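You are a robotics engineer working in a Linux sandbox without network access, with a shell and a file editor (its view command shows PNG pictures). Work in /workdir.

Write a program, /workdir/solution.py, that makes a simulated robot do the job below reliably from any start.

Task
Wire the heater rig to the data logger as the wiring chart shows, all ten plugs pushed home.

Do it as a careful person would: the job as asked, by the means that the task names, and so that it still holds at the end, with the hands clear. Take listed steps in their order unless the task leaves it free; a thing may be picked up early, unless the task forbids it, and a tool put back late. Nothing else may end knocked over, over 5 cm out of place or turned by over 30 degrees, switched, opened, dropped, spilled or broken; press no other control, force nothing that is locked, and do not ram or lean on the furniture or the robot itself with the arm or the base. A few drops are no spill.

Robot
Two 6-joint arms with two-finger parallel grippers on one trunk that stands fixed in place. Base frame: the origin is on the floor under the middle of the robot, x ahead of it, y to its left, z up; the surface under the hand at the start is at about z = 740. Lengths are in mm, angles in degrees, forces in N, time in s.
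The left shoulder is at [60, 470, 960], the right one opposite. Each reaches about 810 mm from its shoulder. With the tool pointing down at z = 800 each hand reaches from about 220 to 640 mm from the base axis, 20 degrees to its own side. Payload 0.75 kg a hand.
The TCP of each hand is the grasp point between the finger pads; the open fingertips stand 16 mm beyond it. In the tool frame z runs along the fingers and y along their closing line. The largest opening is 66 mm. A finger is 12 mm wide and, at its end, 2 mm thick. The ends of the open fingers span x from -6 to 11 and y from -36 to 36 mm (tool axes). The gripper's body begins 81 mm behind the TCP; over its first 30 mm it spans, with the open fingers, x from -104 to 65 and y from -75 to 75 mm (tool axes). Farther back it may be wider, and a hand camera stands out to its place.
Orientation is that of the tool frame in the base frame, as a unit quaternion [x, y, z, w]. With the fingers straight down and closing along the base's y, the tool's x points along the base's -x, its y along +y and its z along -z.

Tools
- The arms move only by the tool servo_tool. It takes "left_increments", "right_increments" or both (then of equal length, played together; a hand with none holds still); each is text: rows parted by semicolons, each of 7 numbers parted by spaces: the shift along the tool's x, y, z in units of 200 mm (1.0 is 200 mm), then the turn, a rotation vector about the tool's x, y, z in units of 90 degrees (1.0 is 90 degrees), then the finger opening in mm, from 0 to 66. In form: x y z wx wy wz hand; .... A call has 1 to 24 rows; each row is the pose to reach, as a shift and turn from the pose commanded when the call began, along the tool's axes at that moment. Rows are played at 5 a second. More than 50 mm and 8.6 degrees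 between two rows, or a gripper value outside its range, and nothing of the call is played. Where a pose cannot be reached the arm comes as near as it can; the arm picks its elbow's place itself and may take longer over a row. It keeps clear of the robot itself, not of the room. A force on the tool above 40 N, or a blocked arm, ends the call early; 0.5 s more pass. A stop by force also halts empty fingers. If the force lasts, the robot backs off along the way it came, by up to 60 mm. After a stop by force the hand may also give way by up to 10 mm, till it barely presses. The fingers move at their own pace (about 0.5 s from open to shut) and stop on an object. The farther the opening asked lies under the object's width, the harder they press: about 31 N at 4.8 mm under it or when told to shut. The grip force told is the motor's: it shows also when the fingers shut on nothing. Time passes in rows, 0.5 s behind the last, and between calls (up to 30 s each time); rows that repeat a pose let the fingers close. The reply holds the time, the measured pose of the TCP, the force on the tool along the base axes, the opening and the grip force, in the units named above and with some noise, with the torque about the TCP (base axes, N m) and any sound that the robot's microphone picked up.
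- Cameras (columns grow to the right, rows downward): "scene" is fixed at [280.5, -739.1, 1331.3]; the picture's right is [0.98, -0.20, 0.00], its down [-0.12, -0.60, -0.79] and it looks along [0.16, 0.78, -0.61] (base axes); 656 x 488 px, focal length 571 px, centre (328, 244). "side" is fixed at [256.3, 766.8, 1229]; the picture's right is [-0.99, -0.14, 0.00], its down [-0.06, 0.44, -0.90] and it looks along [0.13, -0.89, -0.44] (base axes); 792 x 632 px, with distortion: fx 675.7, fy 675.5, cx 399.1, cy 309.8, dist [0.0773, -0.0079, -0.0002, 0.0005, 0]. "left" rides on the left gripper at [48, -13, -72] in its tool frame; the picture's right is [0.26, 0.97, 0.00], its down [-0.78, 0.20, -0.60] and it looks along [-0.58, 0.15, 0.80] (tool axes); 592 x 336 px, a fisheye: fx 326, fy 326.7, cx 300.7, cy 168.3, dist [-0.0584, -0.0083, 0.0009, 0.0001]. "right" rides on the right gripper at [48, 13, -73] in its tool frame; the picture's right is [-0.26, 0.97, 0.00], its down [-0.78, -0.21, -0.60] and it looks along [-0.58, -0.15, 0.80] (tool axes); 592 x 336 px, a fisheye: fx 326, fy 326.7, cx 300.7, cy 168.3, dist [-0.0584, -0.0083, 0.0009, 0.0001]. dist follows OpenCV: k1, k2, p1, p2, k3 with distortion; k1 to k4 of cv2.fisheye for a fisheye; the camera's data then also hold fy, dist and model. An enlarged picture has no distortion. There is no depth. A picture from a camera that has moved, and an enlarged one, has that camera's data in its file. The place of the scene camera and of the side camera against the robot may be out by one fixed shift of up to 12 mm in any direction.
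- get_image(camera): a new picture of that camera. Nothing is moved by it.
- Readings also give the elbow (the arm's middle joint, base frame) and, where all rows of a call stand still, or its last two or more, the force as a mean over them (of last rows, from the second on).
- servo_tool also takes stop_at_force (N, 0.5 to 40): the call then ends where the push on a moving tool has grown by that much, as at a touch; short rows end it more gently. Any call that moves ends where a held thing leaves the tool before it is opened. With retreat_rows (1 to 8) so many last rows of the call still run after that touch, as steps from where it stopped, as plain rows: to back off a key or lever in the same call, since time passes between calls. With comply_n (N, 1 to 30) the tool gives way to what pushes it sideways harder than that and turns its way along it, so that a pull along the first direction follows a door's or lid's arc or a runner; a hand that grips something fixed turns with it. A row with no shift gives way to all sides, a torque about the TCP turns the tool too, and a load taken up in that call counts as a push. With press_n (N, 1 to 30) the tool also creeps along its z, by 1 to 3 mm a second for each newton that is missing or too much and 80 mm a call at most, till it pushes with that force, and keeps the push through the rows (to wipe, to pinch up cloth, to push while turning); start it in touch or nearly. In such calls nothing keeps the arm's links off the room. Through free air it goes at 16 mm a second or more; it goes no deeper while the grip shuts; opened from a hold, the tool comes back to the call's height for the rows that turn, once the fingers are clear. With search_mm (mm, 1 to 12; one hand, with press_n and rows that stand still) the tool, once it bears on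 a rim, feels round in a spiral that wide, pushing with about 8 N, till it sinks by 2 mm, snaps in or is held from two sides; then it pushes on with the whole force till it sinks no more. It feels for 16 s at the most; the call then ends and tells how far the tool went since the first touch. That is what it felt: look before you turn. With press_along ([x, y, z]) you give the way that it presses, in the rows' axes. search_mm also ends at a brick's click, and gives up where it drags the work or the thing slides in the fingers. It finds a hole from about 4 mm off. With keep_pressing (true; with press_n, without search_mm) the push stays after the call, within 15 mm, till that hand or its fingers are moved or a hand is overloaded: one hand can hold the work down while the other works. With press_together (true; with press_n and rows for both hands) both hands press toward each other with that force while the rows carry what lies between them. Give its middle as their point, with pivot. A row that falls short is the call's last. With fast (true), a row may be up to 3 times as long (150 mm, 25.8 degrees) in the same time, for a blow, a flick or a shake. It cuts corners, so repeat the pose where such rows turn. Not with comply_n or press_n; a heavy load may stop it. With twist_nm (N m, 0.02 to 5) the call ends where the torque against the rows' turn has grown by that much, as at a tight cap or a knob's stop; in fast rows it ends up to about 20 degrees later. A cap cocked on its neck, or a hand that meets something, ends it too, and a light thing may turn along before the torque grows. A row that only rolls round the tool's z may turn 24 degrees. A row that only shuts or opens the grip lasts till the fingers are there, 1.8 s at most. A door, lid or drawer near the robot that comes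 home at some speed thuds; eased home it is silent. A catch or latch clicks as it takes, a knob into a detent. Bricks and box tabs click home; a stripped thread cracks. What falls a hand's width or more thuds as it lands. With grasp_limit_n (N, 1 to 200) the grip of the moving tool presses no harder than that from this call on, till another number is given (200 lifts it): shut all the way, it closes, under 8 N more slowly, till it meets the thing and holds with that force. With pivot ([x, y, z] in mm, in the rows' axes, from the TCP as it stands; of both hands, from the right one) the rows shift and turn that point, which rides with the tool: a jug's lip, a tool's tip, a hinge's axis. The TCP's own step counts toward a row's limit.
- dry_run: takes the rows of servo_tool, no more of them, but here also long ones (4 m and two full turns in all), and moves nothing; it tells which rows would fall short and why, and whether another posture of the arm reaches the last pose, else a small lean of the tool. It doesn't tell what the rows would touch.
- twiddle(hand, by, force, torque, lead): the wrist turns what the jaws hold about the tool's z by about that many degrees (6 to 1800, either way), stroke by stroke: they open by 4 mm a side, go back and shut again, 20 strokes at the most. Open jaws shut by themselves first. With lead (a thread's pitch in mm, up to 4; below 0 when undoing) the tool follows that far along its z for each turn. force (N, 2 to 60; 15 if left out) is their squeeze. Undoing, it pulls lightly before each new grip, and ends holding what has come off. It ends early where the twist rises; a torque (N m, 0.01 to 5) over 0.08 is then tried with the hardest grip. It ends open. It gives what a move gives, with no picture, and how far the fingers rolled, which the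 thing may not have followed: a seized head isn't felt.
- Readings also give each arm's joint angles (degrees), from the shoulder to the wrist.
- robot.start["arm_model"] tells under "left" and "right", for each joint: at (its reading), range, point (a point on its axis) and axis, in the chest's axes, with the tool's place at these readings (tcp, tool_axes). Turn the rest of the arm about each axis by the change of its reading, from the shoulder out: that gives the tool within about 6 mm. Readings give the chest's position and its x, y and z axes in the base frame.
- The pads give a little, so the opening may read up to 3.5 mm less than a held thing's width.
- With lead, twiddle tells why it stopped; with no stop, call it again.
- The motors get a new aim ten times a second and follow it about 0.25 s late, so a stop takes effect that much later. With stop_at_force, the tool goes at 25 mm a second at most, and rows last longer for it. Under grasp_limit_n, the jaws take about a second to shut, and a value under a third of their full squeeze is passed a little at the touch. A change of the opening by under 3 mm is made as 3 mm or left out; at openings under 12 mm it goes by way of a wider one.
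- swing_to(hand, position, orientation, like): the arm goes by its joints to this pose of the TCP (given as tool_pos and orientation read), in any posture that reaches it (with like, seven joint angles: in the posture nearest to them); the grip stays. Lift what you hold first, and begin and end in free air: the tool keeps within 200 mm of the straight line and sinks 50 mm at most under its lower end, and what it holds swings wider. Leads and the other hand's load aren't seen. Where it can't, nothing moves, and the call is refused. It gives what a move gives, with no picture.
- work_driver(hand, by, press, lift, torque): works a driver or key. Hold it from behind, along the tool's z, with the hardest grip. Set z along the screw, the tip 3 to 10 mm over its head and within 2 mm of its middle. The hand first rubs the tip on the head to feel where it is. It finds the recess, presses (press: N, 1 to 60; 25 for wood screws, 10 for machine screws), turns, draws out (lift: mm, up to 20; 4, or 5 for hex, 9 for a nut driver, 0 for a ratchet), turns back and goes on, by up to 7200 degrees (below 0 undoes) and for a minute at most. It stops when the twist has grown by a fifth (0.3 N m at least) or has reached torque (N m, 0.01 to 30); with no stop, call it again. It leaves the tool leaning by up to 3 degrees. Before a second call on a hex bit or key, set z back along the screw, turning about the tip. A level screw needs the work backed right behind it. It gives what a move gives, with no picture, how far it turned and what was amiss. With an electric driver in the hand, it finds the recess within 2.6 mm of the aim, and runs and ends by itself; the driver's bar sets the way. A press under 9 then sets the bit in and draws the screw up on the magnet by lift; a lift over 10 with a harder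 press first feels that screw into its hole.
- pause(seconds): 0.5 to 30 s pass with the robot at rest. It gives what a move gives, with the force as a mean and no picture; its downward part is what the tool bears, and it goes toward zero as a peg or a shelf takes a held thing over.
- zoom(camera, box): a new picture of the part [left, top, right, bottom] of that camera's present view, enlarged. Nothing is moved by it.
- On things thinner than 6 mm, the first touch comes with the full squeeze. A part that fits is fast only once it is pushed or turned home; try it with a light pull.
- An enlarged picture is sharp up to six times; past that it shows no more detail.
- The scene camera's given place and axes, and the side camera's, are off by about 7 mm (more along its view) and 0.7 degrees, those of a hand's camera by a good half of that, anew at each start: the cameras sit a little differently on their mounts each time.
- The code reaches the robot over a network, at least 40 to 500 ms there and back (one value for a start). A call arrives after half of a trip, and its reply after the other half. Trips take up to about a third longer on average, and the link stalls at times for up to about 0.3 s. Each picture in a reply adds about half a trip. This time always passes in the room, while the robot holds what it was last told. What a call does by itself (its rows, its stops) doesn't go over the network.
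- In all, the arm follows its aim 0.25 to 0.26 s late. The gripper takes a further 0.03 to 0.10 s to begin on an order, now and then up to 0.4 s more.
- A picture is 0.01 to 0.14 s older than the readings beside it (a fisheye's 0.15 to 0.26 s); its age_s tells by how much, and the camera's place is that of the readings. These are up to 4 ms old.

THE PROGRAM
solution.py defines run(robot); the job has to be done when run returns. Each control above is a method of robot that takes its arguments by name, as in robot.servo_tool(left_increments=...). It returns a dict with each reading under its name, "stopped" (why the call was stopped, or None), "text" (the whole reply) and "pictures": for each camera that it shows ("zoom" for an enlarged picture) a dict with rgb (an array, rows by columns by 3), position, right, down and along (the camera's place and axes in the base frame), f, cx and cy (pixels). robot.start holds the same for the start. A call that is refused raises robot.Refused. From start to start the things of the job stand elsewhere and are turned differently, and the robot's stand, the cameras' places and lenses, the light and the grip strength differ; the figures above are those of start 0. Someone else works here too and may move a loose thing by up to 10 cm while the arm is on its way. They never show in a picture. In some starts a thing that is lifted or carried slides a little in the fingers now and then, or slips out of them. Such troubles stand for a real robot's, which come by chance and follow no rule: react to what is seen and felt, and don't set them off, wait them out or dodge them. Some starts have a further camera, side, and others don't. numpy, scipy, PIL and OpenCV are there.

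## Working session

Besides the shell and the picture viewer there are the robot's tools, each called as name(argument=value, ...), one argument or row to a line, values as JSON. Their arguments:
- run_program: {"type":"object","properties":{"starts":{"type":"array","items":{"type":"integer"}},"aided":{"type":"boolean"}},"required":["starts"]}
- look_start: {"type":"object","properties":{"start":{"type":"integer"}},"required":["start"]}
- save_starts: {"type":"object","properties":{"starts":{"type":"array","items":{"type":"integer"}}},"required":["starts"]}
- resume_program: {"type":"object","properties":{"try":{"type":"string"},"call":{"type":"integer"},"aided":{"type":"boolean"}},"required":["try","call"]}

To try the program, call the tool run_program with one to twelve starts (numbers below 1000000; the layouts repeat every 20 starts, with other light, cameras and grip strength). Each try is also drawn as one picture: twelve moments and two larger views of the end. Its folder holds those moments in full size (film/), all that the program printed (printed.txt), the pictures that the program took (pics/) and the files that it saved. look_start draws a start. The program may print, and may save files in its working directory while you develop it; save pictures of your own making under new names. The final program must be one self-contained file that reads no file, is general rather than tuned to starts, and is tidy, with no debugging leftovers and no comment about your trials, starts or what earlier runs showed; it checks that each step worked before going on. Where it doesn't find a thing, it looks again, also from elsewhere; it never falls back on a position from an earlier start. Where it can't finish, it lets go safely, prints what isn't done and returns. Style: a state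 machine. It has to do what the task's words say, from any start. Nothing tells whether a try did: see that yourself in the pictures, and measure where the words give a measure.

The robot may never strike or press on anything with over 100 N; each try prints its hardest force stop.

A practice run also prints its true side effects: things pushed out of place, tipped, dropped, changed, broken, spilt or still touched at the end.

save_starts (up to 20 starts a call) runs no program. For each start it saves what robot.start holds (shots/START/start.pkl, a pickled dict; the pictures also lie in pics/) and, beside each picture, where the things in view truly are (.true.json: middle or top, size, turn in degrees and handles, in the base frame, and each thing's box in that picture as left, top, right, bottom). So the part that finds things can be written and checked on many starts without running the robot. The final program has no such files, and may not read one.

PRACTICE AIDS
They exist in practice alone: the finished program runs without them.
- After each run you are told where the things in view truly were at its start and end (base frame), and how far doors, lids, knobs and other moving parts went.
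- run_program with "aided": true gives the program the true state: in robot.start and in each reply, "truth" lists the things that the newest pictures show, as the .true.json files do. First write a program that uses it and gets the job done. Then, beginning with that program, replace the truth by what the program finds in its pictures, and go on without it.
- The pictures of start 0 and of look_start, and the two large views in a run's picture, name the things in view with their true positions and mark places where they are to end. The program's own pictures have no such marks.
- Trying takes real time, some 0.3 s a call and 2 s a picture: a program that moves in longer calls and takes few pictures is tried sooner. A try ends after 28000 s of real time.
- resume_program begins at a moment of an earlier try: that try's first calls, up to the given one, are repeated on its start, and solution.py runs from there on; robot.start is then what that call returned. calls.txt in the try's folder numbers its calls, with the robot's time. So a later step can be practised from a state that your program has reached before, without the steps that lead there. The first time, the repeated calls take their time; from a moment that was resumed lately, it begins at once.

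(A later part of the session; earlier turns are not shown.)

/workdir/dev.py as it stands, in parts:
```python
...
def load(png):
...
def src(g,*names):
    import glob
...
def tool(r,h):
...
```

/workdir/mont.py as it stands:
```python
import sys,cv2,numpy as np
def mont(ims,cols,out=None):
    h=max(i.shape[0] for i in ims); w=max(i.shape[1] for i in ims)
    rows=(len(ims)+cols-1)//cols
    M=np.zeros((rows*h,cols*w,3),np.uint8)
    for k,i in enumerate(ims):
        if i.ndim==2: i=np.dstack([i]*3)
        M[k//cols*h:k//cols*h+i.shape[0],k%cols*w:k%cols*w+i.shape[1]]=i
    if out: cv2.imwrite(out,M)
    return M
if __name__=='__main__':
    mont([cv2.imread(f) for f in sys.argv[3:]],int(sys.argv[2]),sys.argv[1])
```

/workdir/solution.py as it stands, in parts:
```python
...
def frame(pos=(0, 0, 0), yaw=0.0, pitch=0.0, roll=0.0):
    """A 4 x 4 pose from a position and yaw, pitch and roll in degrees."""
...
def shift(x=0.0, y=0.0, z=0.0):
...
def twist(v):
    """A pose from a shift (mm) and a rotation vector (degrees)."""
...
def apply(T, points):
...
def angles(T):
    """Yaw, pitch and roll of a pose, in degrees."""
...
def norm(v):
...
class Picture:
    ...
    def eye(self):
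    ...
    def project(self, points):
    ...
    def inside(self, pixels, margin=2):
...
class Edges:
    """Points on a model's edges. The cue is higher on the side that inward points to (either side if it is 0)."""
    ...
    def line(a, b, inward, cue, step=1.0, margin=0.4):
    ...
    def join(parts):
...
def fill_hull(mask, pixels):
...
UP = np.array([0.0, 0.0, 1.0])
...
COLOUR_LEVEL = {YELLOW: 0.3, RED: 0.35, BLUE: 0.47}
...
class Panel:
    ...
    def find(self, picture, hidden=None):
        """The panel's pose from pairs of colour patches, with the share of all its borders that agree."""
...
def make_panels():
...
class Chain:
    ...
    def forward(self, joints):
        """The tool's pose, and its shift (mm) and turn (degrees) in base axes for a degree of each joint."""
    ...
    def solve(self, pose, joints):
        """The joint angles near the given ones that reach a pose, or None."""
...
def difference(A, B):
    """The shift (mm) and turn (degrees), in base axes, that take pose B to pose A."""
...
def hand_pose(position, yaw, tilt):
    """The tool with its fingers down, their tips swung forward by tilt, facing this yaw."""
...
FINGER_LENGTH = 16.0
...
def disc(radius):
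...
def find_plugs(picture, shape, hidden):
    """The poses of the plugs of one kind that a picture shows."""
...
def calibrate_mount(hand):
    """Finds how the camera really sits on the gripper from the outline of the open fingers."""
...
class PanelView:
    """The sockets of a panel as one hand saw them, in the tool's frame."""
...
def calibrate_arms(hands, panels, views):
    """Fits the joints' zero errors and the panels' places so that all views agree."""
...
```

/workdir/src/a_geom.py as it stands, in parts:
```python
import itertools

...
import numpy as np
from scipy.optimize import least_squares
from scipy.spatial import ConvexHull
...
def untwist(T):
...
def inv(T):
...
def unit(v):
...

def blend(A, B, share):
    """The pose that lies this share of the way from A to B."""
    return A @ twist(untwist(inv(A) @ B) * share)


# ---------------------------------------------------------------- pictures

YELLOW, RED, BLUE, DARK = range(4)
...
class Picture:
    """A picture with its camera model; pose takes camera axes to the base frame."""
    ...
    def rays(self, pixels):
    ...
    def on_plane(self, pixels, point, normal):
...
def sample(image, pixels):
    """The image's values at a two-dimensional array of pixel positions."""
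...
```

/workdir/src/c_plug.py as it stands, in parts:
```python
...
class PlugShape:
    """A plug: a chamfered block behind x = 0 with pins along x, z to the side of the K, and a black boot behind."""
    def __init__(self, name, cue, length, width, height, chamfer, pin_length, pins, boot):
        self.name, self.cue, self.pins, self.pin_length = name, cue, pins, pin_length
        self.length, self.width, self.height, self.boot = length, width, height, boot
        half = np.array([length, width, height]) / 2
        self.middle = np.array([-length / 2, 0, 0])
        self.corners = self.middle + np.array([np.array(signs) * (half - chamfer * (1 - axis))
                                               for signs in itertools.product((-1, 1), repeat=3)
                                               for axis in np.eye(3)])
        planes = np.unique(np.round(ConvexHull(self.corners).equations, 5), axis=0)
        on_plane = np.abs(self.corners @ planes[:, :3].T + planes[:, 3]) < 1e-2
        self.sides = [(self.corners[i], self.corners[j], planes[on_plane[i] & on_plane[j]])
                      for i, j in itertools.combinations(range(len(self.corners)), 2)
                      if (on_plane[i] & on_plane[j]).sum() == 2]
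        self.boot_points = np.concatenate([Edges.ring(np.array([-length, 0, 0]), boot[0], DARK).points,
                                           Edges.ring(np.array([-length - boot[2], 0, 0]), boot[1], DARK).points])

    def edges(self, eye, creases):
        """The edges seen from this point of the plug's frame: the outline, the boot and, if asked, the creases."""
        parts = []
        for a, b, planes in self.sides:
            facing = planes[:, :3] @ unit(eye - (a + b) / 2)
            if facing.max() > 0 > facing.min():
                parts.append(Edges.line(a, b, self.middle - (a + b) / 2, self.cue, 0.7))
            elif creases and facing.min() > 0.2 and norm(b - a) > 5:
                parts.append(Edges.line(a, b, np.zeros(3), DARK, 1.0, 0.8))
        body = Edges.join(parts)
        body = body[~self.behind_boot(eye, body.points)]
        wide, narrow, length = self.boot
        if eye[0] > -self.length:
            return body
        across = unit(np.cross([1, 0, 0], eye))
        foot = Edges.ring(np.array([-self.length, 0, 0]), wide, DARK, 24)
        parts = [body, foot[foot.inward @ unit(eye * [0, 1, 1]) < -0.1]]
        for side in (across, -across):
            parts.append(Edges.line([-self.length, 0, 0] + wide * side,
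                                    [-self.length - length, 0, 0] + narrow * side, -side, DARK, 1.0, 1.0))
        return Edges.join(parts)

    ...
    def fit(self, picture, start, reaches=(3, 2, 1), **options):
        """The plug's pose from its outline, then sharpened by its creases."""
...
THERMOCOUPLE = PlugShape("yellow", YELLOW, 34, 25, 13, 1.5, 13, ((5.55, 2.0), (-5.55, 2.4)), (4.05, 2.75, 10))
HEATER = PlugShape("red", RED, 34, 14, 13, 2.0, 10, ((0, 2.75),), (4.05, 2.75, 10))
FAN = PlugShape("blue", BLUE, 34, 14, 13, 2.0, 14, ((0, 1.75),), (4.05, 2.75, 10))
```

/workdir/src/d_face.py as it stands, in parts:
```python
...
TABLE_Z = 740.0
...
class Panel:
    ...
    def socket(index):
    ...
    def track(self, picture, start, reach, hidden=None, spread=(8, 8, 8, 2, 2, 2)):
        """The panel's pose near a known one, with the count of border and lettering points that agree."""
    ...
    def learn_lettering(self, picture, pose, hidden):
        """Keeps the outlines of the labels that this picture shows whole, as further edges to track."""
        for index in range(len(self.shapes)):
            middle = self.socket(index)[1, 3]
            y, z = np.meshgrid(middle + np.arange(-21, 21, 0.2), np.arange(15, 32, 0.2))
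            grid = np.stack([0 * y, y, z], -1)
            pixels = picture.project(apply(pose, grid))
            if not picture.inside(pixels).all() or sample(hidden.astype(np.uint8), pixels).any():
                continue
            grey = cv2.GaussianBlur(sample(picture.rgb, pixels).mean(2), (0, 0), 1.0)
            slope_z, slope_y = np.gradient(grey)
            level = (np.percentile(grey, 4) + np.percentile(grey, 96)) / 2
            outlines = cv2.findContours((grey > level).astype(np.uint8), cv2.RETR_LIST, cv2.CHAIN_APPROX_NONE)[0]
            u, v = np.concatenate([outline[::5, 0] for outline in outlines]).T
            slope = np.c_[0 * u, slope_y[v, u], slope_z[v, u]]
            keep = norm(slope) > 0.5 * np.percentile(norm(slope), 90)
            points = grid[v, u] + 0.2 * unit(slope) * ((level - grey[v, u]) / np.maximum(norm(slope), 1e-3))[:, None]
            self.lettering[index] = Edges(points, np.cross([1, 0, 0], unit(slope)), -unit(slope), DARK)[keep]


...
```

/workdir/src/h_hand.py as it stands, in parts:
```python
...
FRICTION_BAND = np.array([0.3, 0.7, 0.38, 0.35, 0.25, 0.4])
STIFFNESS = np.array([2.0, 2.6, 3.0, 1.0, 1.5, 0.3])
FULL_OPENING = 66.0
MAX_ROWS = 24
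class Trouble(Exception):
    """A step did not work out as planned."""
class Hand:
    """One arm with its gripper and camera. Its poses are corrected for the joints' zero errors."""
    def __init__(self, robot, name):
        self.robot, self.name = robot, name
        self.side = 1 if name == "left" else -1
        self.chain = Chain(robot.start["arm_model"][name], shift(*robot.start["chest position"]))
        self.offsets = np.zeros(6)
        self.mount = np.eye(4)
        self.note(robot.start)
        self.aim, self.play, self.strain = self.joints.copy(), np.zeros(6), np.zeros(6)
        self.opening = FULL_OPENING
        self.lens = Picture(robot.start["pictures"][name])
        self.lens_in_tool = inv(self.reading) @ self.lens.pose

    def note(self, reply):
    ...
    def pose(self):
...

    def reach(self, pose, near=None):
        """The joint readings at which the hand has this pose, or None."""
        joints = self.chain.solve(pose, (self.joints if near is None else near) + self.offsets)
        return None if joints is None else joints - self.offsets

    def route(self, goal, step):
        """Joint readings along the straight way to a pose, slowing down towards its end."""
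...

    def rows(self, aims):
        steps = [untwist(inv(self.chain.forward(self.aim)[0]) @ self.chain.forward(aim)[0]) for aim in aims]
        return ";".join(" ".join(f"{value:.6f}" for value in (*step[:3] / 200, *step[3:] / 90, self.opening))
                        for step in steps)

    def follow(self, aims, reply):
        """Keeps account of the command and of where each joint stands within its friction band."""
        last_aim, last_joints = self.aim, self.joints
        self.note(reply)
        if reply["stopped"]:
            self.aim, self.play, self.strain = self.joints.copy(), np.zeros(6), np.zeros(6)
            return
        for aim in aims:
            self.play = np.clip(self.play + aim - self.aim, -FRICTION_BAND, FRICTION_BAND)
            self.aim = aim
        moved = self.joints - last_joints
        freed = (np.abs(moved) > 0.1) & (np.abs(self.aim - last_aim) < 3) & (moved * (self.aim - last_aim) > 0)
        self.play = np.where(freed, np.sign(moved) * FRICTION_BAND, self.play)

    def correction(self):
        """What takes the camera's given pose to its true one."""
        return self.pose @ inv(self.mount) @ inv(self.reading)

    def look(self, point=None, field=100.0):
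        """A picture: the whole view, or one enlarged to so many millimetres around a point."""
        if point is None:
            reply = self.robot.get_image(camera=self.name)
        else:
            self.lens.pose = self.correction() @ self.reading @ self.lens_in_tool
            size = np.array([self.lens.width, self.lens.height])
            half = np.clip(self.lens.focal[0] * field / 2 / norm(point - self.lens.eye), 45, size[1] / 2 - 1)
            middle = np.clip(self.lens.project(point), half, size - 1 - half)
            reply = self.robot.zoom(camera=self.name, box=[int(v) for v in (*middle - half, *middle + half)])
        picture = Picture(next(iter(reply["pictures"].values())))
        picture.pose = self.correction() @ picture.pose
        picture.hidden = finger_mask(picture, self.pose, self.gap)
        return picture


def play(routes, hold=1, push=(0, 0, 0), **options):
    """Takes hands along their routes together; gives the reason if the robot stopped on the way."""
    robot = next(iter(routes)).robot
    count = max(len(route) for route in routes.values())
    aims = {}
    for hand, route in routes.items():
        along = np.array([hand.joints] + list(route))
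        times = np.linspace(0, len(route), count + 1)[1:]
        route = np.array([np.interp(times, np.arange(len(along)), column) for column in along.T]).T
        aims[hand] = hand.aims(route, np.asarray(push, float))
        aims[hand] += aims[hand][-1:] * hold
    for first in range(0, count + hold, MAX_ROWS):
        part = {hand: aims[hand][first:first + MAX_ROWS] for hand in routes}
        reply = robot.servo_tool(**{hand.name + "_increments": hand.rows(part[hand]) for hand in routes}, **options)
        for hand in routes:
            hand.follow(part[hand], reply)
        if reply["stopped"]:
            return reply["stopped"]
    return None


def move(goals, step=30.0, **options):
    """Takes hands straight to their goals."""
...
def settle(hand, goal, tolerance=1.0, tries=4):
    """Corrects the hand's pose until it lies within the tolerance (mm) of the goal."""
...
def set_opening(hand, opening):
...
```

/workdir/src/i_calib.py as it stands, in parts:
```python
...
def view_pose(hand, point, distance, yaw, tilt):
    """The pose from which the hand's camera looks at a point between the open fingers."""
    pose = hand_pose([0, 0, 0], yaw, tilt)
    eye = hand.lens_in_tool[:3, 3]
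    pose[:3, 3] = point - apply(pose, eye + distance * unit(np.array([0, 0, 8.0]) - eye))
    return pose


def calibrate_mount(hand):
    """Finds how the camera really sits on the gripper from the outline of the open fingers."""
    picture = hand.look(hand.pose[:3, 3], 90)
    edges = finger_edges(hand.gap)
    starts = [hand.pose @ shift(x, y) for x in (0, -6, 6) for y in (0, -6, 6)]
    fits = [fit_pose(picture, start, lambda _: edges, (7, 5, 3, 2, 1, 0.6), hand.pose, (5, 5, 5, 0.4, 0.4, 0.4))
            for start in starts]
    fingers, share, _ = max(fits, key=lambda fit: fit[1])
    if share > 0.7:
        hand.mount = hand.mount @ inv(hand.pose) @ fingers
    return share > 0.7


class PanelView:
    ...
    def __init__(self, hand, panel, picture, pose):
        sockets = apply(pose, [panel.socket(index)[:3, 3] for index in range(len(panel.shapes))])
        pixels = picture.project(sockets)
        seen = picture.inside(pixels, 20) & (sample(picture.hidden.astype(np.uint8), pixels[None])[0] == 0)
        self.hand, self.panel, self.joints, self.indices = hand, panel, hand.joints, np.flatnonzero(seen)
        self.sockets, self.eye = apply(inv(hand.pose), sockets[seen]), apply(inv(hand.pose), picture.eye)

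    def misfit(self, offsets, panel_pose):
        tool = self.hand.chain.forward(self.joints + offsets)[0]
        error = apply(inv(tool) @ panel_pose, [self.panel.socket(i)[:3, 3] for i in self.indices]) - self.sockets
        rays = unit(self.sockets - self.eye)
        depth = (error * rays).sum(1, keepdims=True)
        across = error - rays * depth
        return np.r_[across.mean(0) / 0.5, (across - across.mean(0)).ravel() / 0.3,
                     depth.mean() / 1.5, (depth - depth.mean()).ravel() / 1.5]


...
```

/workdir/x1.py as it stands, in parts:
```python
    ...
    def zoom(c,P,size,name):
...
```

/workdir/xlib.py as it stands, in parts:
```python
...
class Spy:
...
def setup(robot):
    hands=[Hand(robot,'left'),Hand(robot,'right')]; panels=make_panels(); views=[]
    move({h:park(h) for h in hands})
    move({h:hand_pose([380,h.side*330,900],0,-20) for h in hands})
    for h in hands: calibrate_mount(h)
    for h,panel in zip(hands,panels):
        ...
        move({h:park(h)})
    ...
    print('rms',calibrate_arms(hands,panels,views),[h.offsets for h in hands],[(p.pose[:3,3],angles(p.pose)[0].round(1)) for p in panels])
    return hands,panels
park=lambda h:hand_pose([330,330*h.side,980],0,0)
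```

```bash
cd /workdir
cat > t.py <<'E'
from dev import *
src(globals())
E=[]
for s in range(6):
    st,log=pickle.load(open(f'runs/006_start{s}/log.pkl','rb'))
    for h in('left','right'):
        L=[(n,p,r) for n,hh,p,r in log if hh==h]
        for a,b,box in((0,1,[140,0,460,260]),(2,3,[128,0,464,336])):
            f,z=Picture(L[a][1]),Picture(L[b][1]); R=f.pose[:3,:3].T@z.pose[:3,:3]
            c=np.array([box[0]+box[2],box[1]+box[3]])/2-.5; ray=f.pose[:3,:3].T@f.rays(c)
            E.append(np.r_[a,np.degrees(R[:2,2]-ray[:2]),np.degrees([R[1,0],R[0,1]]),np.degrees(ray[:2]),z.eye-f.eye])
E=np.array(E); np.set_printoptions(precision=3)
for a in(0,2): print(E[E[:,0]==a].mean(0),'\n',E[E[:,0]==a].std(0))
print({k:v for k,v in L[1][1].items() if k!='rgb'})
# strongly off-centre zooms
import os
F=sorted(glob.glob('runs/009_start0/pics/*zoom.json'))
print(open('runs/009_start0/calls.txt').read().split('\n')[40:46])
E
python3 t.py | cut -c1-900
```

```text
[ 0.     0.124  6.712 -0.001  0.001 -0.123 -6.707  0.025  0.025  0.017] 
 [0.    0.008 0.004 0.006 0.006 0.    0.    0.043 0.06  0.037]
[ 2.     0.827  0.052 -0.001  0.001 -0.826 -0.053  0.     0.     0.025] 
 [0.    0.007 0.004 0.005 0.005 0.    0.    0.    0.    0.043]
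{'position': array([ 292.1, -152.7,  940.6]), 'right': array([0.245, 0.966, 0.08 ]), 'down': array([ 0.522, -0.201,  0.829]), 'along': array([ 0.817, -0.162, -0.554]), 'f': 473.2, 'cx': 297.5, 'cy': 374.8, 'age_s': 0.228}
['41 70.4 s servo_tool', '42 71.4 s servo_tool', '43 72.4 s servo_tool', '44 73.4 s servo_tool', '45 74.4 s servo_tool', '46 74.5 s zoom']
```

```bash
cd /workdir && cat > t.py <<'E'
from dev import *
src(globals())
am,LOG,PUSH=pickle.load(open('runs/009_start0/log.pkl','rb'))
L=[l for l in LOG if l['hand']=='left']; A=inv(L[0]['tool'])@L[0]['pose']
print(np.array([np.r_[untwist(inv(L[0]['tool'])@L[0]['pose']@inv(inv(l['tool'])@l['pose'])),l['c']] for l in L[:14]]))
st,log=pickle.load(open('runs/004_start0/log.pkl','rb'))
A=inv(tool(st,'left'))@Picture(st['pictures']['left']).pose
for n,c,z,r in log:
    if c=='left': p=Picture(z['pictures']['zoom']); print(n,untwist(A@inv(inv(tool(r,'left'))@p.pose)),p.centre,p.focal[0])
E
python3 t.py | cut -c1-900
```

```text
[[ -0.     0.     0.     0.     0.     0.   266.9  383.  ]
 [ -0.67   0.17  -0.29   0.08  -0.01  -0.04 291.   314.5 ]
 [ -0.36   0.11   0.03   0.09   0.03   0.01 287.9  377.6 ]
 [  0.63   0.5   -0.38  -0.05  -0.06   0.07 339.6  263.3 ]
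 [  0.43   0.32  -0.27  -0.01  -0.     0.05 343.7  259.4 ]
 [  0.49   0.69  -0.07  -0.03   0.09   0.13 342.4  260.7 ]
 [  0.57   0.69  -0.31   0.02   0.02   0.04 344.8  258.1 ]
 [  0.54   0.62  -0.35  -0.03   0.02   0.04 344.8  259.4 ]
 [  0.28   0.43   0.01  -0.03   0.06   0.06 344.6  260.8 ]
 [  0.39   0.44   0.05  -0.06   0.04   0.09 341.   259.5 ]
 [  0.39   0.65  -0.46  -0.01  -0.01   0.05 343.4  259.5 ]
 [  0.25   0.43  -0.33   0.04   0.13  -0.05 345.8  259.6 ]
 [  0.44   0.58  -0.43   0.04   0.03  -0.01 342.4  260.7 ]
 [  0.59   0.66  -0.05  -0.06   0.03  -0.   343.5  260.8 ]]
above [-0.09 -0.53 -0.03  0.14 -0.05 -0.01] [291.5 481.1] 717.0
near [-0.32 -0.66  0.08  0.15 -0.05 -0.03] [294.5 404.1] 583.7
touch [-0.34 -0.66  0.23  0.14 -0.02 -0.02] [302.1 365.5] 540.0
up [-0.18 -0.71  0.54  0.02 -0.04  0.01] [300.2 391.3] 715.9
pre [ 0.14 -0.19 -0.07  0.17 -0.01  0.1 ] [313.6 315.1] 482.2
pre [ 0.13 -0.21 -0.08  0.17 -0.02  0.11] [322.9 323.3] 941.8
above [-0.17 -0.73  0.18  0.17 -0.06 -0.01] [292.9 485.4] 720.5
near [-0.22 -0.57 -0.18  0.09 -0.04  0.01] [290.6 405. ] 581.1
touch [-0.5  -0.59  0.19  0.09 -0.02  0.05] [307.  360.6] 530.6
up [-0.14 -0.77  0.09  0.11 -0.11 -0.01] [300.2 390. ] 715.9
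pre [ 0.13 -0.22 -0.01  0.06 -0.02 -0.05] [314.9 315.2] 483.6
pre [ 0.13 -0.21 -0.01  0.06 -0.02 -0.05] [322.9 323.3] 941.8
```

```bash
cd /workdir && python3 - <<'E'
s=open('src/h_hand.py').read()
s=s.replace("STIFFNESS = np.array([2.0, 2.6, 3.0, 1.0, 1.5, 0.3])","STIFFNESS = np.array([1.45, 4.0, 5.0, 0.87, 2.1, 0.5])")
s=s.replace("        self.mount = np.eye(4)\n","")
s=s.replace("self.lens_in_tool = inv(self.reading) @ self.lens.pose","self.camera = inv(self.reading) @ self.lens.pose")
a=s.index("    def correction(self)"); b=s.index("    def look(")
s=s[:a]+s[b:]
s=s.replace("self.lens.pose = self.correction() @ self.reading @ self.lens_in_tool","self.lens.pose = self.pose @ self.camera")
s=s.replace("picture.pose = self.correction() @ picture.pose","picture.pose = self.pose @ self.camera")
open('src/h_hand.py','w').write(s)
s=open('src/i_calib.py').read()
s=s.replace("hand.lens_in_tool","hand.camera").replace("hand.mount = hand.mount @ inv(hand.pose) @ fingers","hand.camera = inv(fingers) @ picture.pose")
s=s.replace("        self.sockets, self.eye =","        self.picture = picture\n        self.sockets, self.eye =")
s=s.replace('''    def misfit(self, offsets''','''    def learn_lettering(self):
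        picture = self.picture
        picture.pose = self.hand.chain.forward(self.joints + self.hand.offsets)[0] @ self.hand.camera
        pose = self.panel.track(picture, self.panel.pose, 3, picture.hidden, (3, 3, 3, 0.3, 0.05, 0.3))[0]
        self.panel.learn_lettering(picture, pose, picture.hidden)

    def misfit(self, offsets''')
open('src/i_calib.py','w').write(s)
s=open('src/d_face.py').read()
s=s.replace("if not picture.inside(pixels).all() or","if index in self.lettering or not picture.inside(pixels).all() or")
s=s.replace("outline[::5, 0]","outline[::9, 0]")
open('src/d_face.py','w').write(s)
s=open('src/c_plug.py').read()
s=s.replace('''                parts.append(Edges.line(a, b, self.middle - (a + b) / 2, self.cue, 0.7))
            elif creases and facing.min() > 0.2 and norm(b - a) > 5:''','''                parts.append(Edges.line(a, b, self.middle - (a + b) / 2, self.cue, 0.7))
            if creases and norm(b - a) > 5 and (facing.min() > 0.2 or facing.max() > 0 and a[0] + b[0] > -5):''')
open('src/c_plug.py','w').write(s)
s=open('xlib.py').read()
s=s.replace("    return hands,panels","    for v in sorted(views,key=lambda v:norm(v.sockets-v.eye).mean()): v.learn_lettering()\n    return hands,panels")
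open('xlib.py','w').write(s)
E
cat > x5.py <<'E'
def run(robot):
    np.set_printoptions(precision=1,suppress=True,linewidth=200)
    robot=Spy(robot); LOG=[]; PUSH=[]
    hands,panels=setup(robot); sh=THERMOCOUPLE
    def keep(name,h,p,**k): LOG.append(dict(name=name,hand=h.name,rgb=p.rgb.astype(np.uint8),pose=p.pose,f=p.focal,c=p.centre,tool=h.pose,gap=h.gap,**k))
    G=shift(-25,0,13)@hand_pose([0,0,0],0,25); held={}
    try:
      for h,panel in zip(hands,panels):
        F=[]
        for y in (140,290):
            c=np.array([panel.pose[0,3]-150,h.side*y,TABLE_Z]); move({h:view_pose(h,c,330,0,-15)}); p=h.look(c,340); F+=[a for a,s in find_plugs(p,sh,p.hidden) if a[1,3]*h.side>0]
        P=min(F,key=lambda a:a[0,3]); P=frame(P[:3,3],angles(P)[0])
        h.opening=sh.width+30
        move({h:shift(z=110)@P@G})
        for up in (50,20):
            goal=shift(z=up)@P@G; move({h:goal},step=15); settle(h,goal,1.5); p=h.look(apply(P,sh.middle),110)
            P,s=sh.fit(p,P,(5,3,2,1),hidden=p.hidden,spread=(5,5,5,2,2,5)); keep('hover',h,p,plug=P)
            h.opening=sh.width+11
        move({h:P@G},step=5); print('down',difference(h.pose,P@G),h.force)
        set_opening(h,0); v=untwist(G@inv(h.pose)@P); before=inv(G)@twist(v*[1,0,1,0,1,0])
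        move({h:shift(z=25)@h.pose},step=8); p=h.look(apply(h.pose@before,sh.middle),80)
        Q,s=sh.fit(p,h.pose@before,(3,2,1),hidden=p.hidden,spread=(2,.7,2,1.5,3,1.5)); held[h]=inv(h.pose)@Q; print('gap',h.gap,v,'in hand',untwist(G@held[h]),s); keep('held',h,p,plug=Q)
      S={h:panel.socket(i) for h,panel,i in zip(hands,panels,(0,1))}; PN=dict(zip(hands,panels))
      at=lambda h,x,z=0: PN[h].pose@S[h]@shift(x-sh.pin_length,0,z)@inv(held[h])
      move({h:at(h,-70,25) for h in hands},step=15)
      for h in hands:
        panel=PN[h]
        def measure(name):
            p=h.look(apply(h.pose@held[h],[5,0,5]),100)
            Q,s=sh.fit(p,h.pose@held[h],(1.5,1),hidden=p.hidden,spread=(.7,.4,.7,1,2,1)); held[h]=inv(h.pose)@Q
            m=np.zeros(p.hidden.shape,np.uint8); fill_hull(m,p.project(apply(Q,np.r_[sh.corners,sh.boot_points,[[sh.pin_length,y,z] for y in(-8,8) for z in(-2,2)]]))); hid=p.hidden|(cv2.dilate(m,disc(4))>0)
            A,n=panel.track(p,panel.pose,3,hid,(2,3,3,.5,.5,.5)); d=untwist(inv(panel.pose)@A)
            if n>40: panel.pose=A
            rel=untwist(inv(panel.pose@S[h])@Q@shift(sh.pin_length)); print(name,'tip',rel,'%.2f'%s,n,'dp',d[:3],'F',h.force,'ih',untwist(G@held[h]@shift(-20))[[0,2,4]],[l for l in txt.split('\n') if not l.startswith(('left','right','chest','clock'))]); keep(name,h,p,plug=Q,panel=panel.pose); return rel
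        txt='left'
        for x,z in ((-40,10),(-22,0),(-12,0),(-6,0),(-2,0),(3,0)):
            move({h:at(h,x,z)},step=4 if x>-20 else 8); measure(str(x))
        for F in (10,15,20,25,29):
            if h.name=='left':
                rel=untwist(inv(panel.pose@S[h])@h.pose@held[h]@shift(sh.pin_length)); goal=at(h,min(13,rel[0]+3))
                stop=play({h:h.route(goal,.6)},push=panel.pose[:3,0]*F,hold=2); txt=robot.last['text']
            else:
                r=robot.servo_tool(right_increments=';'.join(['0 0 0 0 0 0 0']*8),press_n=F,comply_n=3,press_along=list(h.pose[:3,:3].T@panel.pose[:3,0])); h.note(r); txt=r['text']; stop=r['stopped']
            measure('push%d'%F)
            if stop: print(stop); break
        if 'side' in robot.start['pictures']:
            u=Picture(robot.start['pictures']['side']).project(apply(panel.pose@S[h],[-20,0,0])); robot.zoom(camera='side',box=[int(u[0]-60),int(u[1]-60),int(u[0]+60),int(u[1]+60)])
        if h.name=='left': play({h:[h.joints]*3}); measure('relax')
        set_opening(h,sh.width+9); move({h:shift(z=30)@h.pose},step=8); h.opening=66; move({h:shift(-20,0,70)@h.pose})
    finally:
      pickle.dump(({p.name:p.lettering for p in panels} and None,LOG,PUSH),open('log.pkl','wb'))
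E
cat src/*.py xlib.py x5.py > solution.py
```

```text
(no output)
```

run_program(
  starts=[0],
)

```text
start 0: the program ran to its end; ended at 167 s after 127 calls; force stops 1, the hardest at 40 N; side effects: none; picture: runs/010_start0/film.png
truly, at the start (base frame, mm): thermocouple lead middle [314.0, -8.0, 742.0]; thermocouple plug middle [312.0, 242.0, 746.0], turned 0.0 degrees; thermocouple plug middle [315.0, -257.0, 746.0], turned -180.0 degrees; thermocouple lead middle [350.0, -82.0, 742.0]; thermocouple plug middle [358.0, 167.0, 746.0], turned 1.0 degrees; thermocouple plug middle [330.0, -330.0, 746.0], turned 175.0 degrees; thermocouple lead middle [395.0, 32.0, 742.0]; thermocouple plug middle [375.0, 280.0, 746.0], turned 4.0 degrees; thermocouple plug middle [412.0, -217.0, 746.0], turned -176.0 degrees; heater lead middle [438.0, -86.0, 743.0]; heater plug middle [491.0, 147.0, 746.0], turned -10.0 degrees; heater plug middle [425.0, -328.0, 746.0], turned 173.0 degrees; fan lead middle [459.0, 65.0, 742.0]; fan plug middle [450.0, 315.0, 746.0], turned 2.0 degrees; fan plug middle [471.0, -184.0, 746.0], turned -178.0 degrees
truly, at the end (base frame, mm): thermocouple lead middle [422.0, 42.0, 756.0]; thermocouple plug middle [522.0, 210.0, 776.0], turned -90.0 degrees; thermocouple plug middle [522.0, -125.0, 776.0], turned -90.0 degrees; thermocouple lead middle [349.0, -82.0, 742.0]; thermocouple plug middle [358.0, 167.0, 746.0], turned 1.0 degrees; thermocouple plug middle [330.0, -330.0, 746.0], turned 175.0 degrees; thermocouple lead middle [395.0, 32.0, 742.0]; thermocouple plug middle [375.0, 280.0, 746.0], turned 4.0 degrees; thermocouple plug middle [412.0, -217.0, 746.0], turned -176.0 degrees; heater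 lead middle [438.0, -86.0, 743.0]; heater plug middle [491.0, 147.0, 746.0], turned -10.0 degrees; heater plug middle [425.0, -328.0, 746.0], turned 173.0 degrees; fan lead middle [459.0, 65.0, 742.0]; fan plug middle [450.0, 315.0, 746.0], turned 2.0 degrees; fan plug middle [471.0, -184.0, 746.0], turned -178.0 degrees; wiring chart middle [748.0, -107.0, 906.0], turned -88.0 degrees
 ih [-19.5   0.7   0. ] []
-2 tip [-1.7  0.2 -0.3 -0.1  0.1 -0.2] 0.76 56 dp [ 0.6 -0.1 -0.3] F [-4.7  3.8  1.2] ih [-19.5   0.7   0. ] []
3 tip [ 1.7 -0.1  0.  -0.2  0.1 -0.3] 0.79 56 dp [ 0.3  0.  -0.3] F [-5.7  4.   0.8] ih [-19.6   0.7   0.1] []
push10 tip [ 6.1  0.2 -0.3  0.3 -0.5 -0.1] 0.80 64 dp [ 0.3 -0.1  0.2] F [-11.    1.2   0. ] ih [-19.5   0.7   0.2] []
push15 tip [ 8.1  0.3 -0.3 -0.1  0.2  0.1] 0.73 70 dp [-0.2 -0.3 -0.5] F [-19.1   3.9   0.7] ih [-19.6   0.7   0.2] []
push20 tip [ 9.2  0.2 -0.2  0.1  0.3 -0.1] 0.72 70 dp [ 0.4  0.4 -0.1] F [-24.2   3.1   0.2] ih [-19.6   0.7   0.2] []
push25 tip [13.2  0.1 -0.1 -0.3 -0.5 -0.2] 0.69 67 dp [ 0.1 -0.1 -0. ] F [-29.8   4.    2.2] ih [-19.8   0.7   0.2] ['heard: snap']
push29 tip [13.1  0.  -0.1  0.3 -0.  -0.8] 0.69 68 dp [-0.1 -0.  -0.1] F [-29.4   3.3  -1.1] ih [-19.9   0.8   0.2] []
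relax tip [13.1  0.1 -0.2  0.2  0.1 -0.8] 0.69 66 dp [-0.4  0.1  0.3] F [-4.1  4.1  2.8] ih [-19.9   0.8   0. ] []
-40 tip [-36.1  -4.9  10.4  -0.4  -0.2  -1. ] 0.95 123 dp [ 0.9  0.2 -0.1] F [-4.7 -4.7  1.5] ih [-20.   -1.9  -0.5] []
-22 tip [-23.    0.1   0.7   0.2  -0.2  -0.2] 0.93 107 dp [ 0.3  0.1 -0.4] F [-5.  -3.8  1.1] ih [-20.1  -1.9  -0.4] []
-12 tip [-11.8  -2.1  -1.3  -0.4   0.1  -0.1] 0.83 83 dp [-0.8  0.3  0.5] F [-5.5 -4.3  1.3] ih [-20.1  -1.9  -0.4] []
-6 tip [-8.   1.   1.   0.1  0.2  0.3] 0.80 76 dp [ 1.1 -0.2 -0.5] F [-5.1 -4.9  1.8] ih [-20.1  -1.9  -0.4] []
-2 tip [-0.2 -0.5 -0.1 -0.1 -0.1 -0.3] 0.81 67 dp [ 0.  -0.1  0.1] F [-5.4 -4.7  1.3] ih [-20.2  -1.9  -0.4] []
3 tip [ 0.8  0.6 -0.5 -0.1  0.5 -0.4] 0.82 69 dp [ 0.2  0.1 -0.2] F [-7.1 -6.5  2. ] ih [-20.2  -1.8  -0.5] []
push10 tip [ 0.1  0.7 -0.3 -0.3 -0.5 -0. ] 0.79 70 dp [ 0.5 -0.2 -0.2] F [-13.9  -9.6   5. ] ih [-20.2  -1.6  -2.7] []
push15 tip [ 5.5  0.1  0.1  0.  -2.9 -0.1] 0.81 60 dp [-0.2  0.1  0.5] F [-16.   -8.2   0.9] ih [-20.3  -1.4  -5.8] []
push20 tip [ 8.2  0.2 -0.1 -0.2 -0.7 -0. ] 0.75 57 dp [ 2.1 -0.3 -0.2] F [-18.2  -5.8  -1.1] ih [-20.9  -1.4  -5. ] []
push25 tip [12.   0.3  0.1 -0.6  0.5 -0.8] 0.68 64 dp [-1.8  0.5 -0.3] F [3.1 2.1 4.4] ih [-21.2  -1.3  -5. ] ['stops so far: 1, the hardest at 40 N', 'stopped in row 4 (right hand): the force on the tool passed its limit at 40 N (the readings are from after the stop); the commanded pose is now the measured one']
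stopped in row 4 (right hand): the force on the tool passed its limit at 40 N (the readings are from after the stop); the commanded pose is now the measured one
```

```bash
cd /workdir && head -n 18 runs/010_start0/printed.txt | cut -c1-200
```

```text
rms 0.36007302172492794 [array([ 1.5,  0.1,  0.1, -2.6, -0.7,  3.3]), array([ 0.5,  0.1,  0.1, -2.1,  1. ,  0.7])] [(array([535.4, 117. , 776. ]), np.float64(-0.2)), (array([ 533.3, -173.4,  776. ]), 
down [ 0.4 -0.3 -0.7  0.2 -0.1 -0.1] [-1.3  3.9  3. ]
gap 24.0 [0.6 0.4 0.8 0.2 0.  0.1] in hand [ 0.6  0.1  0.6  0.3 -0.1  0.3] 0.860655737704918
down [ 1.9  0.3  1.4  0.2 -0.3  0.1] [-6.1 -5.8  8.9]
gap 24.0 [ 0.7 -5.2 -1.5 -0.6 -0.3  0.2] in hand [ 0.   0.  -1.8 -0.6 -0.4 -0. ] 0.9694656488549618
-40 tip [-41.5   0.9   6.8  -0.2   0.6  -0.1] 0.96 107 dp [ 0.3 -0.5  0. ] F [-4.9  3.1  1.6] ih [-19.4   0.6   0. ] []
-22 tip [-21.3   0.9   0.    0.3  -0.5  -0.6] 0.94 80 dp [-0.1 -0.2 -0.3] F [-5.5  3.1  2.3] ih [-19.5   0.7  -0. ] []
-12 tip [-13.7   0.1  -0.8  -0.1   0.1   0.2] 0.78 78 dp [ 0.6 -0.   0.1] F [-5.9  3.9  1.5] ih [-19.5   0.7   0. ] []
-6 tip [-6.2  0.4  0.2 -0.1  0.1 -0. ] 0.77 60 dp [ 0.4 -0.   0.2] F [-5.5  4.   1.7] ih [-19.5   0.7   0. ] []
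-2 tip [-1.7  0.2 -0.3 -0.1  0.1 -0.2] 0.76 56 dp [ 0.6 -0.1 -0.3] F [-4.7  3.8  1.2] ih [-19.5   0.7   0. ] []
3 tip [ 1.7 -0.1  0.  -0.2  0.1 -0.3] 0.79 56 dp [ 0.3  0.  -0.3] F [-5.7  4.   0.8] ih [-19.6   0.7   0.1] []
push10 tip [ 6.1  0.2 -0.3  0.3 -0.5 -0.1] 0.80 64 dp [ 0.3 -0.1  0.2] F [-11.    1.2   0. ] ih [-19.5   0.7   0.2] []
push15 tip [ 8.1  0.3 -0.3 -0.1  0.2  0.1] 0.73 70 dp [-0.2 -0.3 -0.5] F [-19.1   3.9   0.7] ih [-19.6   0.7   0.2] []
push20 tip [ 9.2  0.2 -0.2  0.1  0.3 -0.1] 0.72 70 dp [ 0.4  0.4 -0.1] F [-24.2   3.1   0.2] ih [-19.6   0.7   0.2] []
push25 tip [13.2  0.1 -0.1 -0.3 -0.5 -0.2] 0.69 67 dp [ 0.1 -0.1 -0. ] F [-29.8   4.    2.2] ih [-19.8   0.7   0.2] ['heard: snap']
push29 tip [13.1  0.  -0.1  0.3 -0.  -0.8] 0.69 68 dp [-0.1 -0.  -0.1] F [-29.4   3.3  -1.1] ih [-19.9   0.8   0.2] []
relax tip [13.1  0.1 -0.2  0.2  0.1 -0.8] 0.69 66 dp [-0.4  0.1  0.3] F [-4.1  4.1  2.8] ih [-19.9   0.8   0. ] []
-40 tip [-36.1  -4.9  10.4  -0.4  -0.2  -1. ] 0.95 123 dp [ 0.9  0.2 -0.1] F [-4.7 -4.7  1.5] ih [-20.   -1.9  -0.5] []
```

```bash
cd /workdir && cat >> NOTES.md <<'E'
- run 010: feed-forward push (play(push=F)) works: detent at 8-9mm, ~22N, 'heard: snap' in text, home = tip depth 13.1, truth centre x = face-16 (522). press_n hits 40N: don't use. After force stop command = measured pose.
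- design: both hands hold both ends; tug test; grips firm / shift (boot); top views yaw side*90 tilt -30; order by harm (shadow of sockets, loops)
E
python3 - <<'E'
s=open('src/h_hand.py').read()
a=s.index("        self.aim, self.play, self.strain = self.joints.copy()"); 
s=s.replace("""        self.aim, self.play, self.strain = self.joints.copy(), np.zeros(6), np.zeros(6)
        self.opening""","""        self.aim = self.joints
        self.sag, self.play, self.strain = np.zeros((3, 6))
        self.opening""")
a=s.index("    def reach("); b=s.index("    def rows(")
s=s[:a]+'''    def reach(self, pose, near=None, bend=12.0):
        """The joint readings at which the hand has this pose with the elbow bent at least so much, or None."""
        joints = self.chain.solve(pose, (self.joints if near is None else near) + self.offsets)
        return None if joints is None or joints[2] < bend else joints - self.offsets

    def route(self, goal, step, near=None):
        """Joint readings along the straight way to a pose, slowing down towards its end."""
        near = self.joints if near is None else near
        start = self.chain.forward(near + self.offsets)[0]
        way = difference(goal, start)
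        count = max(1, int(np.ceil(max(norm(way[:3]) / step, norm(way[3:]) / min(6.0, step / 2)))))
        shares = np.arange(1, count + 1) / count
        if count > 1 and step > 10:
            shares = np.r_[shares[:-1], 1 - 0.45 / count, 1 - 0.15 / count, 1]
        route = [near]
        for share in shares:
            pose = twist(np.r_[start[:3, 3] + share * way[:3], share * way[3:]])
            pose[:3, :3] = pose[:3, :3] @ start[:3, :3]
            route.append(self.reach(pose, route[-1], 3.0))
            if route[-1] is None or np.abs(route[-1] - route[-2]).max() > 25:
                raise Trouble(f"the {self.name} hand cannot reach {np.round(goal[:3, 3])}")
        return route[1:]

    def aims(self, route, push):
        """What to command for a route: ahead of each joint by its friction, and by its give under the push."""
        jacobian = self.chain.forward(route[-1])[1]
        strain = np.degrees(jacobian[:3].T @ push) / 1000 / STIFFNESS
        aims, last, play = [], self.joints, self.play
        for k, joints in enumerate(route, 1):
            moving = np.abs(joints - last) > 0.02
            play = np.where(moving, np.sign(joints - last) * FRICTION_BAND, play)
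            aims.append(joints + self.sag + play + self.strain + (strain - self.strain) * k / len(route))
            last = np.where(moving, joints, last)
        self.strain = strain
        return aims

'''+s[b:]
a=s.index("    def follow("); b=s.index("    def look(")
s=s[:a]+'''    def follow(self, aims, reply, in_touch):
        """Keeps account of the command and of where each joint stands within its friction band."""
        last_aim, last_joints = self.aim, self.joints
        self.note(reply)
        if reply["stopped"]:
            self.aim = self.joints
            self.sag, self.play, self.strain = np.zeros((3, 6))
            return
        for aim in aims:
            self.play = np.clip(self.play + aim - self.aim, -FRICTION_BAND, FRICTION_BAND)
            self.aim = aim
        moved = self.joints - last_joints
        freed = (np.abs(moved) > 0.1) & (np.abs(self.aim - last_aim) < 3) & (moved * (self.aim - last_aim) > 0)
        self.play = np.where(freed, np.sign(moved) * FRICTION_BAND, self.play)
        if not in_touch:
            self.sag = self.aim - self.joints - self.play

'''+s[b:]
a=s.index("def play(")
s=s[:a]+'''def play(routes, hold=1, push=(0, 0, 0), in_touch=False):
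    """Takes hands along their routes together, pushing with a force at the end; gives the robot's reply."""
    robot = next(iter(routes)).robot
    count = max(len(route) for route in routes.values())
    aims = {}
    for hand, route in routes.items():
        along = np.array([hand.joints] + list(route))
        times = np.linspace(0, len(route), count + 1)[1:]
        route = np.array([np.interp(times, np.arange(len(along)), column) for column in along.T]).T
        aims[hand] = hand.aims(route, np.asarray(push, float))
        aims[hand] += aims[hand][-1:] * hold
    for first in range(0, count + hold, MAX_ROWS):
        part = {hand: aims[hand][first:first + MAX_ROWS] for hand in routes}
        reply = robot.servo_tool(**{hand.name + "_increments": hand.rows(part[hand]) for hand in routes})
        for hand in routes:
            hand.follow(part[hand], reply, in_touch)
        if reply["stopped"]:
            raise Trouble(reply["stopped"])
    return reply


def move(hand, goal, step=26.0, **options):
    """Takes a hand straight to a pose."""
    return play({hand: hand.route(goal, step)}, **options)


def settle(hand, goal, tolerance, tries=3):
    """Corrects the hand's pose until it lies within the tolerance (mm and degrees) of the goal."""
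    for _ in range(tries):
        error = difference(goal, hand.pose)
        if max(norm(error[:3]), norm(error[3:])) < tolerance:
            break
        move(hand, goal, 6.0)


def set_opening(hand, opening):
    hand.opening = float(np.clip(opening, 0, FULL_OPENING))
    play({hand: [hand.joints]}, hold=3, in_touch=True)
'''
open('src/h_hand.py','w').write(s)

s=open('src/c_plug.py').read()
s=s.replace('''    def edges(self, eye, creases):''','''    @functools.cached_property
    def sideways(self):
        """The same plug when it lies on its side."""
        return PlugShape(self.name, self.cue, self.length, self.height, self.width, self.chamfer,
                         self.pin_length, self.pins, self.boot)

    @functools.cached_property
    def outline(self):
        """Points that enclose the body, the boot and the pins."""
        tips = [(self.pin_length, y + dy * radius, dz * radius)
                for y, radius in self.pins for dy in (-1, 1) for dz in (-1, 1)]
        return np.concatenate([self.corners, self.boot_points, tips])

    def edges(self, eye, creases):''')
s=s.replace("self.length, self.width, self.height, self.boot = length, width, height, boot","self.length, self.width, self.height, self.chamfer, self.boot = length, width, height, chamfer, boot")
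s+="SHAPES = (THERMOCOUPLE, HEATER, FAN)\n"
open('src/c_plug.py','w').write(s)
s=open('src/a_geom.py').read()
s=s.replace("import itertools","import functools\nimport itertools")
s=s.replace('''def blend(A, B, share):
    """The pose that lies this share of the way from A to B."""
    return A @ twist(untwist(inv(A) @ B) * share)


''','')
open('src/a_geom.py','w').write(s)
s=open('src/b_edges.py').read()
s+='''

def cover(picture, bodies, margin=4):
    """The pixels that are hidden already or by these convex bodies, each given by its corners."""
    mask = np.zeros((picture.height, picture.width), np.uint8)
    for corners in bodies:
        if ((corners - picture.eye) @ picture.pose[:3, 2]).min() > 10:
            fill_hull(mask, picture.project(corners))
    return picture.hidden | (cv2.dilate(mask, disc(margin)) > 0)


def disc(radius):
    return cv2.getStructuringElement(cv2.MORPH_ELLIPSE, (2 * radius + 1,) * 2)


def in_view(picture, points):
    """Whether each point lies within the picture and is not hidden."""
    pixels = picture.project(points)
    return picture.inside(pixels) & (sample(picture.hidden.astype(np.uint8), pixels[None])[0] == 0)
'''
open('src/b_edges.py','w').write(s)
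E
cat > src/g_find.py <<'E'


# ---------------------------------------------------------------- finding plugs

def thick_spots(picture, shape):
    """The pixels at the middles of the patches of a plug's colour that are too thick to be cable."""
    x, y = np.meshgrid(np.arange(-260.0, 260), np.arange(-260.0, 260))
    middle = picture.on_plane(np.array([picture.width, picture.height]) / 2, np.array([0, 0, TABLE_Z]), UP)
    pixels = picture.project(np.stack([middle[0] + x, middle[1] + y, 0 * x + TABLE_Z + 10], -1))
    mask = (sample(picture.cues, pixels)[..., shape.cue] > COLOUR_LEVEL[shape.cue]) & picture.inside(pixels)
    mask = (mask & (sample(picture.hidden.astype(np.uint8), pixels) == 0)).astype(np.uint8)
    if shape is THERMOCOUPLE:
        mask = cv2.morphologyEx(mask, cv2.MORPH_CLOSE, disc(1))
    core = cv2.distanceTransform(mask, cv2.DIST_L2, 3)
    body = cv2.dilate((core > 4.4).astype(np.uint8), disc(4))
    ridge = cv2.GaussianBlur(body.astype(np.float32), (0, 0), 8)
    peaks = (ridge == cv2.dilate(ridge, disc(7))) & (ridge > 0.25)
    return pixels[peaks][np.argsort(-ridge[peaks])][:10]


def cue_at(picture, pose, points, cue):
    return sample(picture.cues, picture.project(apply(pose, points))[None])[0, :, cue]


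def boot_evidence(picture, shape, pose):
    """How much darker it is where the boot should be than at the other end."""
    boot = np.array([[-shape.length - x, 0, 1] for x in (2, 3.5, 5, 6.5, 8)])
    other = boot * [-1, 1, 1] - [shape.length, 0, 0]
    return np.sort(cue_at(picture, pose, boot, DARK))[2:].mean() - np.median(cue_at(picture, pose, other, DARK))


def likeness(picture, shape, pose):
    """A quick score for a plug at this pose: its colour within its outline, none around it, and its boot."""
    corners = shape.corners - shape.middle
    inner = cue_at(picture, pose, shape.middle + corners - 1.5 * np.sign(corners), shape.cue)
    outer = cue_at(picture, pose, shape.middle + corners + 4 * np.sign(corners) * [1, 1, 0], shape.cue)
    return 4 * inner.mean() - 2 * outer.mean() + 0.5 * min(boot_evidence(picture, shape, pose), 1.0)


def best_fit(picture, shape, guesses, count, reaches, spread):
    """The best fit from the few most likely of many guesses, with the share of its outline that agrees."""
    scores = np.array([likeness(picture, shape, guess) for guess in guesses])
    best, tried = (None, 0.0), []
    for k in np.argsort(-scores):
        corners = apply(guesses[k], shape.corners)
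        if any(norm(corners - other).max() < 5 for other in tried):
            continue
        tried.append(corners)
        pose, share = shape.fit(picture, guesses[k], reaches, hidden=picture.hidden, spread=spread)
        if share > best[1] and boot_evidence(picture, shape, pose) > 0.25:
            best = pose, share
        if best[1] > 0.85 or len(tried) == count:
            break
    return best


class Lying:
    """A plug that lies loose; its shape is that of its kind, or the sideways one."""

    def __init__(self, kind, shape, pose, share=0.0):
        self.kind, self.shape, self.pose, self.share = kind, shape, pose, share

    @property
    def middle(self):
        return apply(self.pose, self.shape.middle)

    def shows_mark(self, picture):
        """Whether the side with the K and the screw is the upper one."""
        x, y = np.meshgrid(np.arange(-30, -4, 0.5), np.arange(-8, 8, 0.5))
        dark = cue_at(picture, self.pose, np.c_[x.ravel(), y.ravel(), 0 * x.ravel() + self.shape.height / 2], DARK)
        return self.shape is self.kind and np.mean(dark > np.median(dark) + 0.4) > 0.008


def plug_at(picture, kind, pixel):
    """The plug that lies on the bench at this pixel, or None."""
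    found = []
    for shape in (kind, kind.sideways):
        middle = picture.on_plane(pixel, np.array([0, 0, TABLE_Z + shape.height / 2 + 1]), UP)
        guesses = [frame(middle, yaw) @ shift(shape.length / 2 + slide)
                   for yaw in range(0, 360, 10) for slide in (0, -6, 6)]
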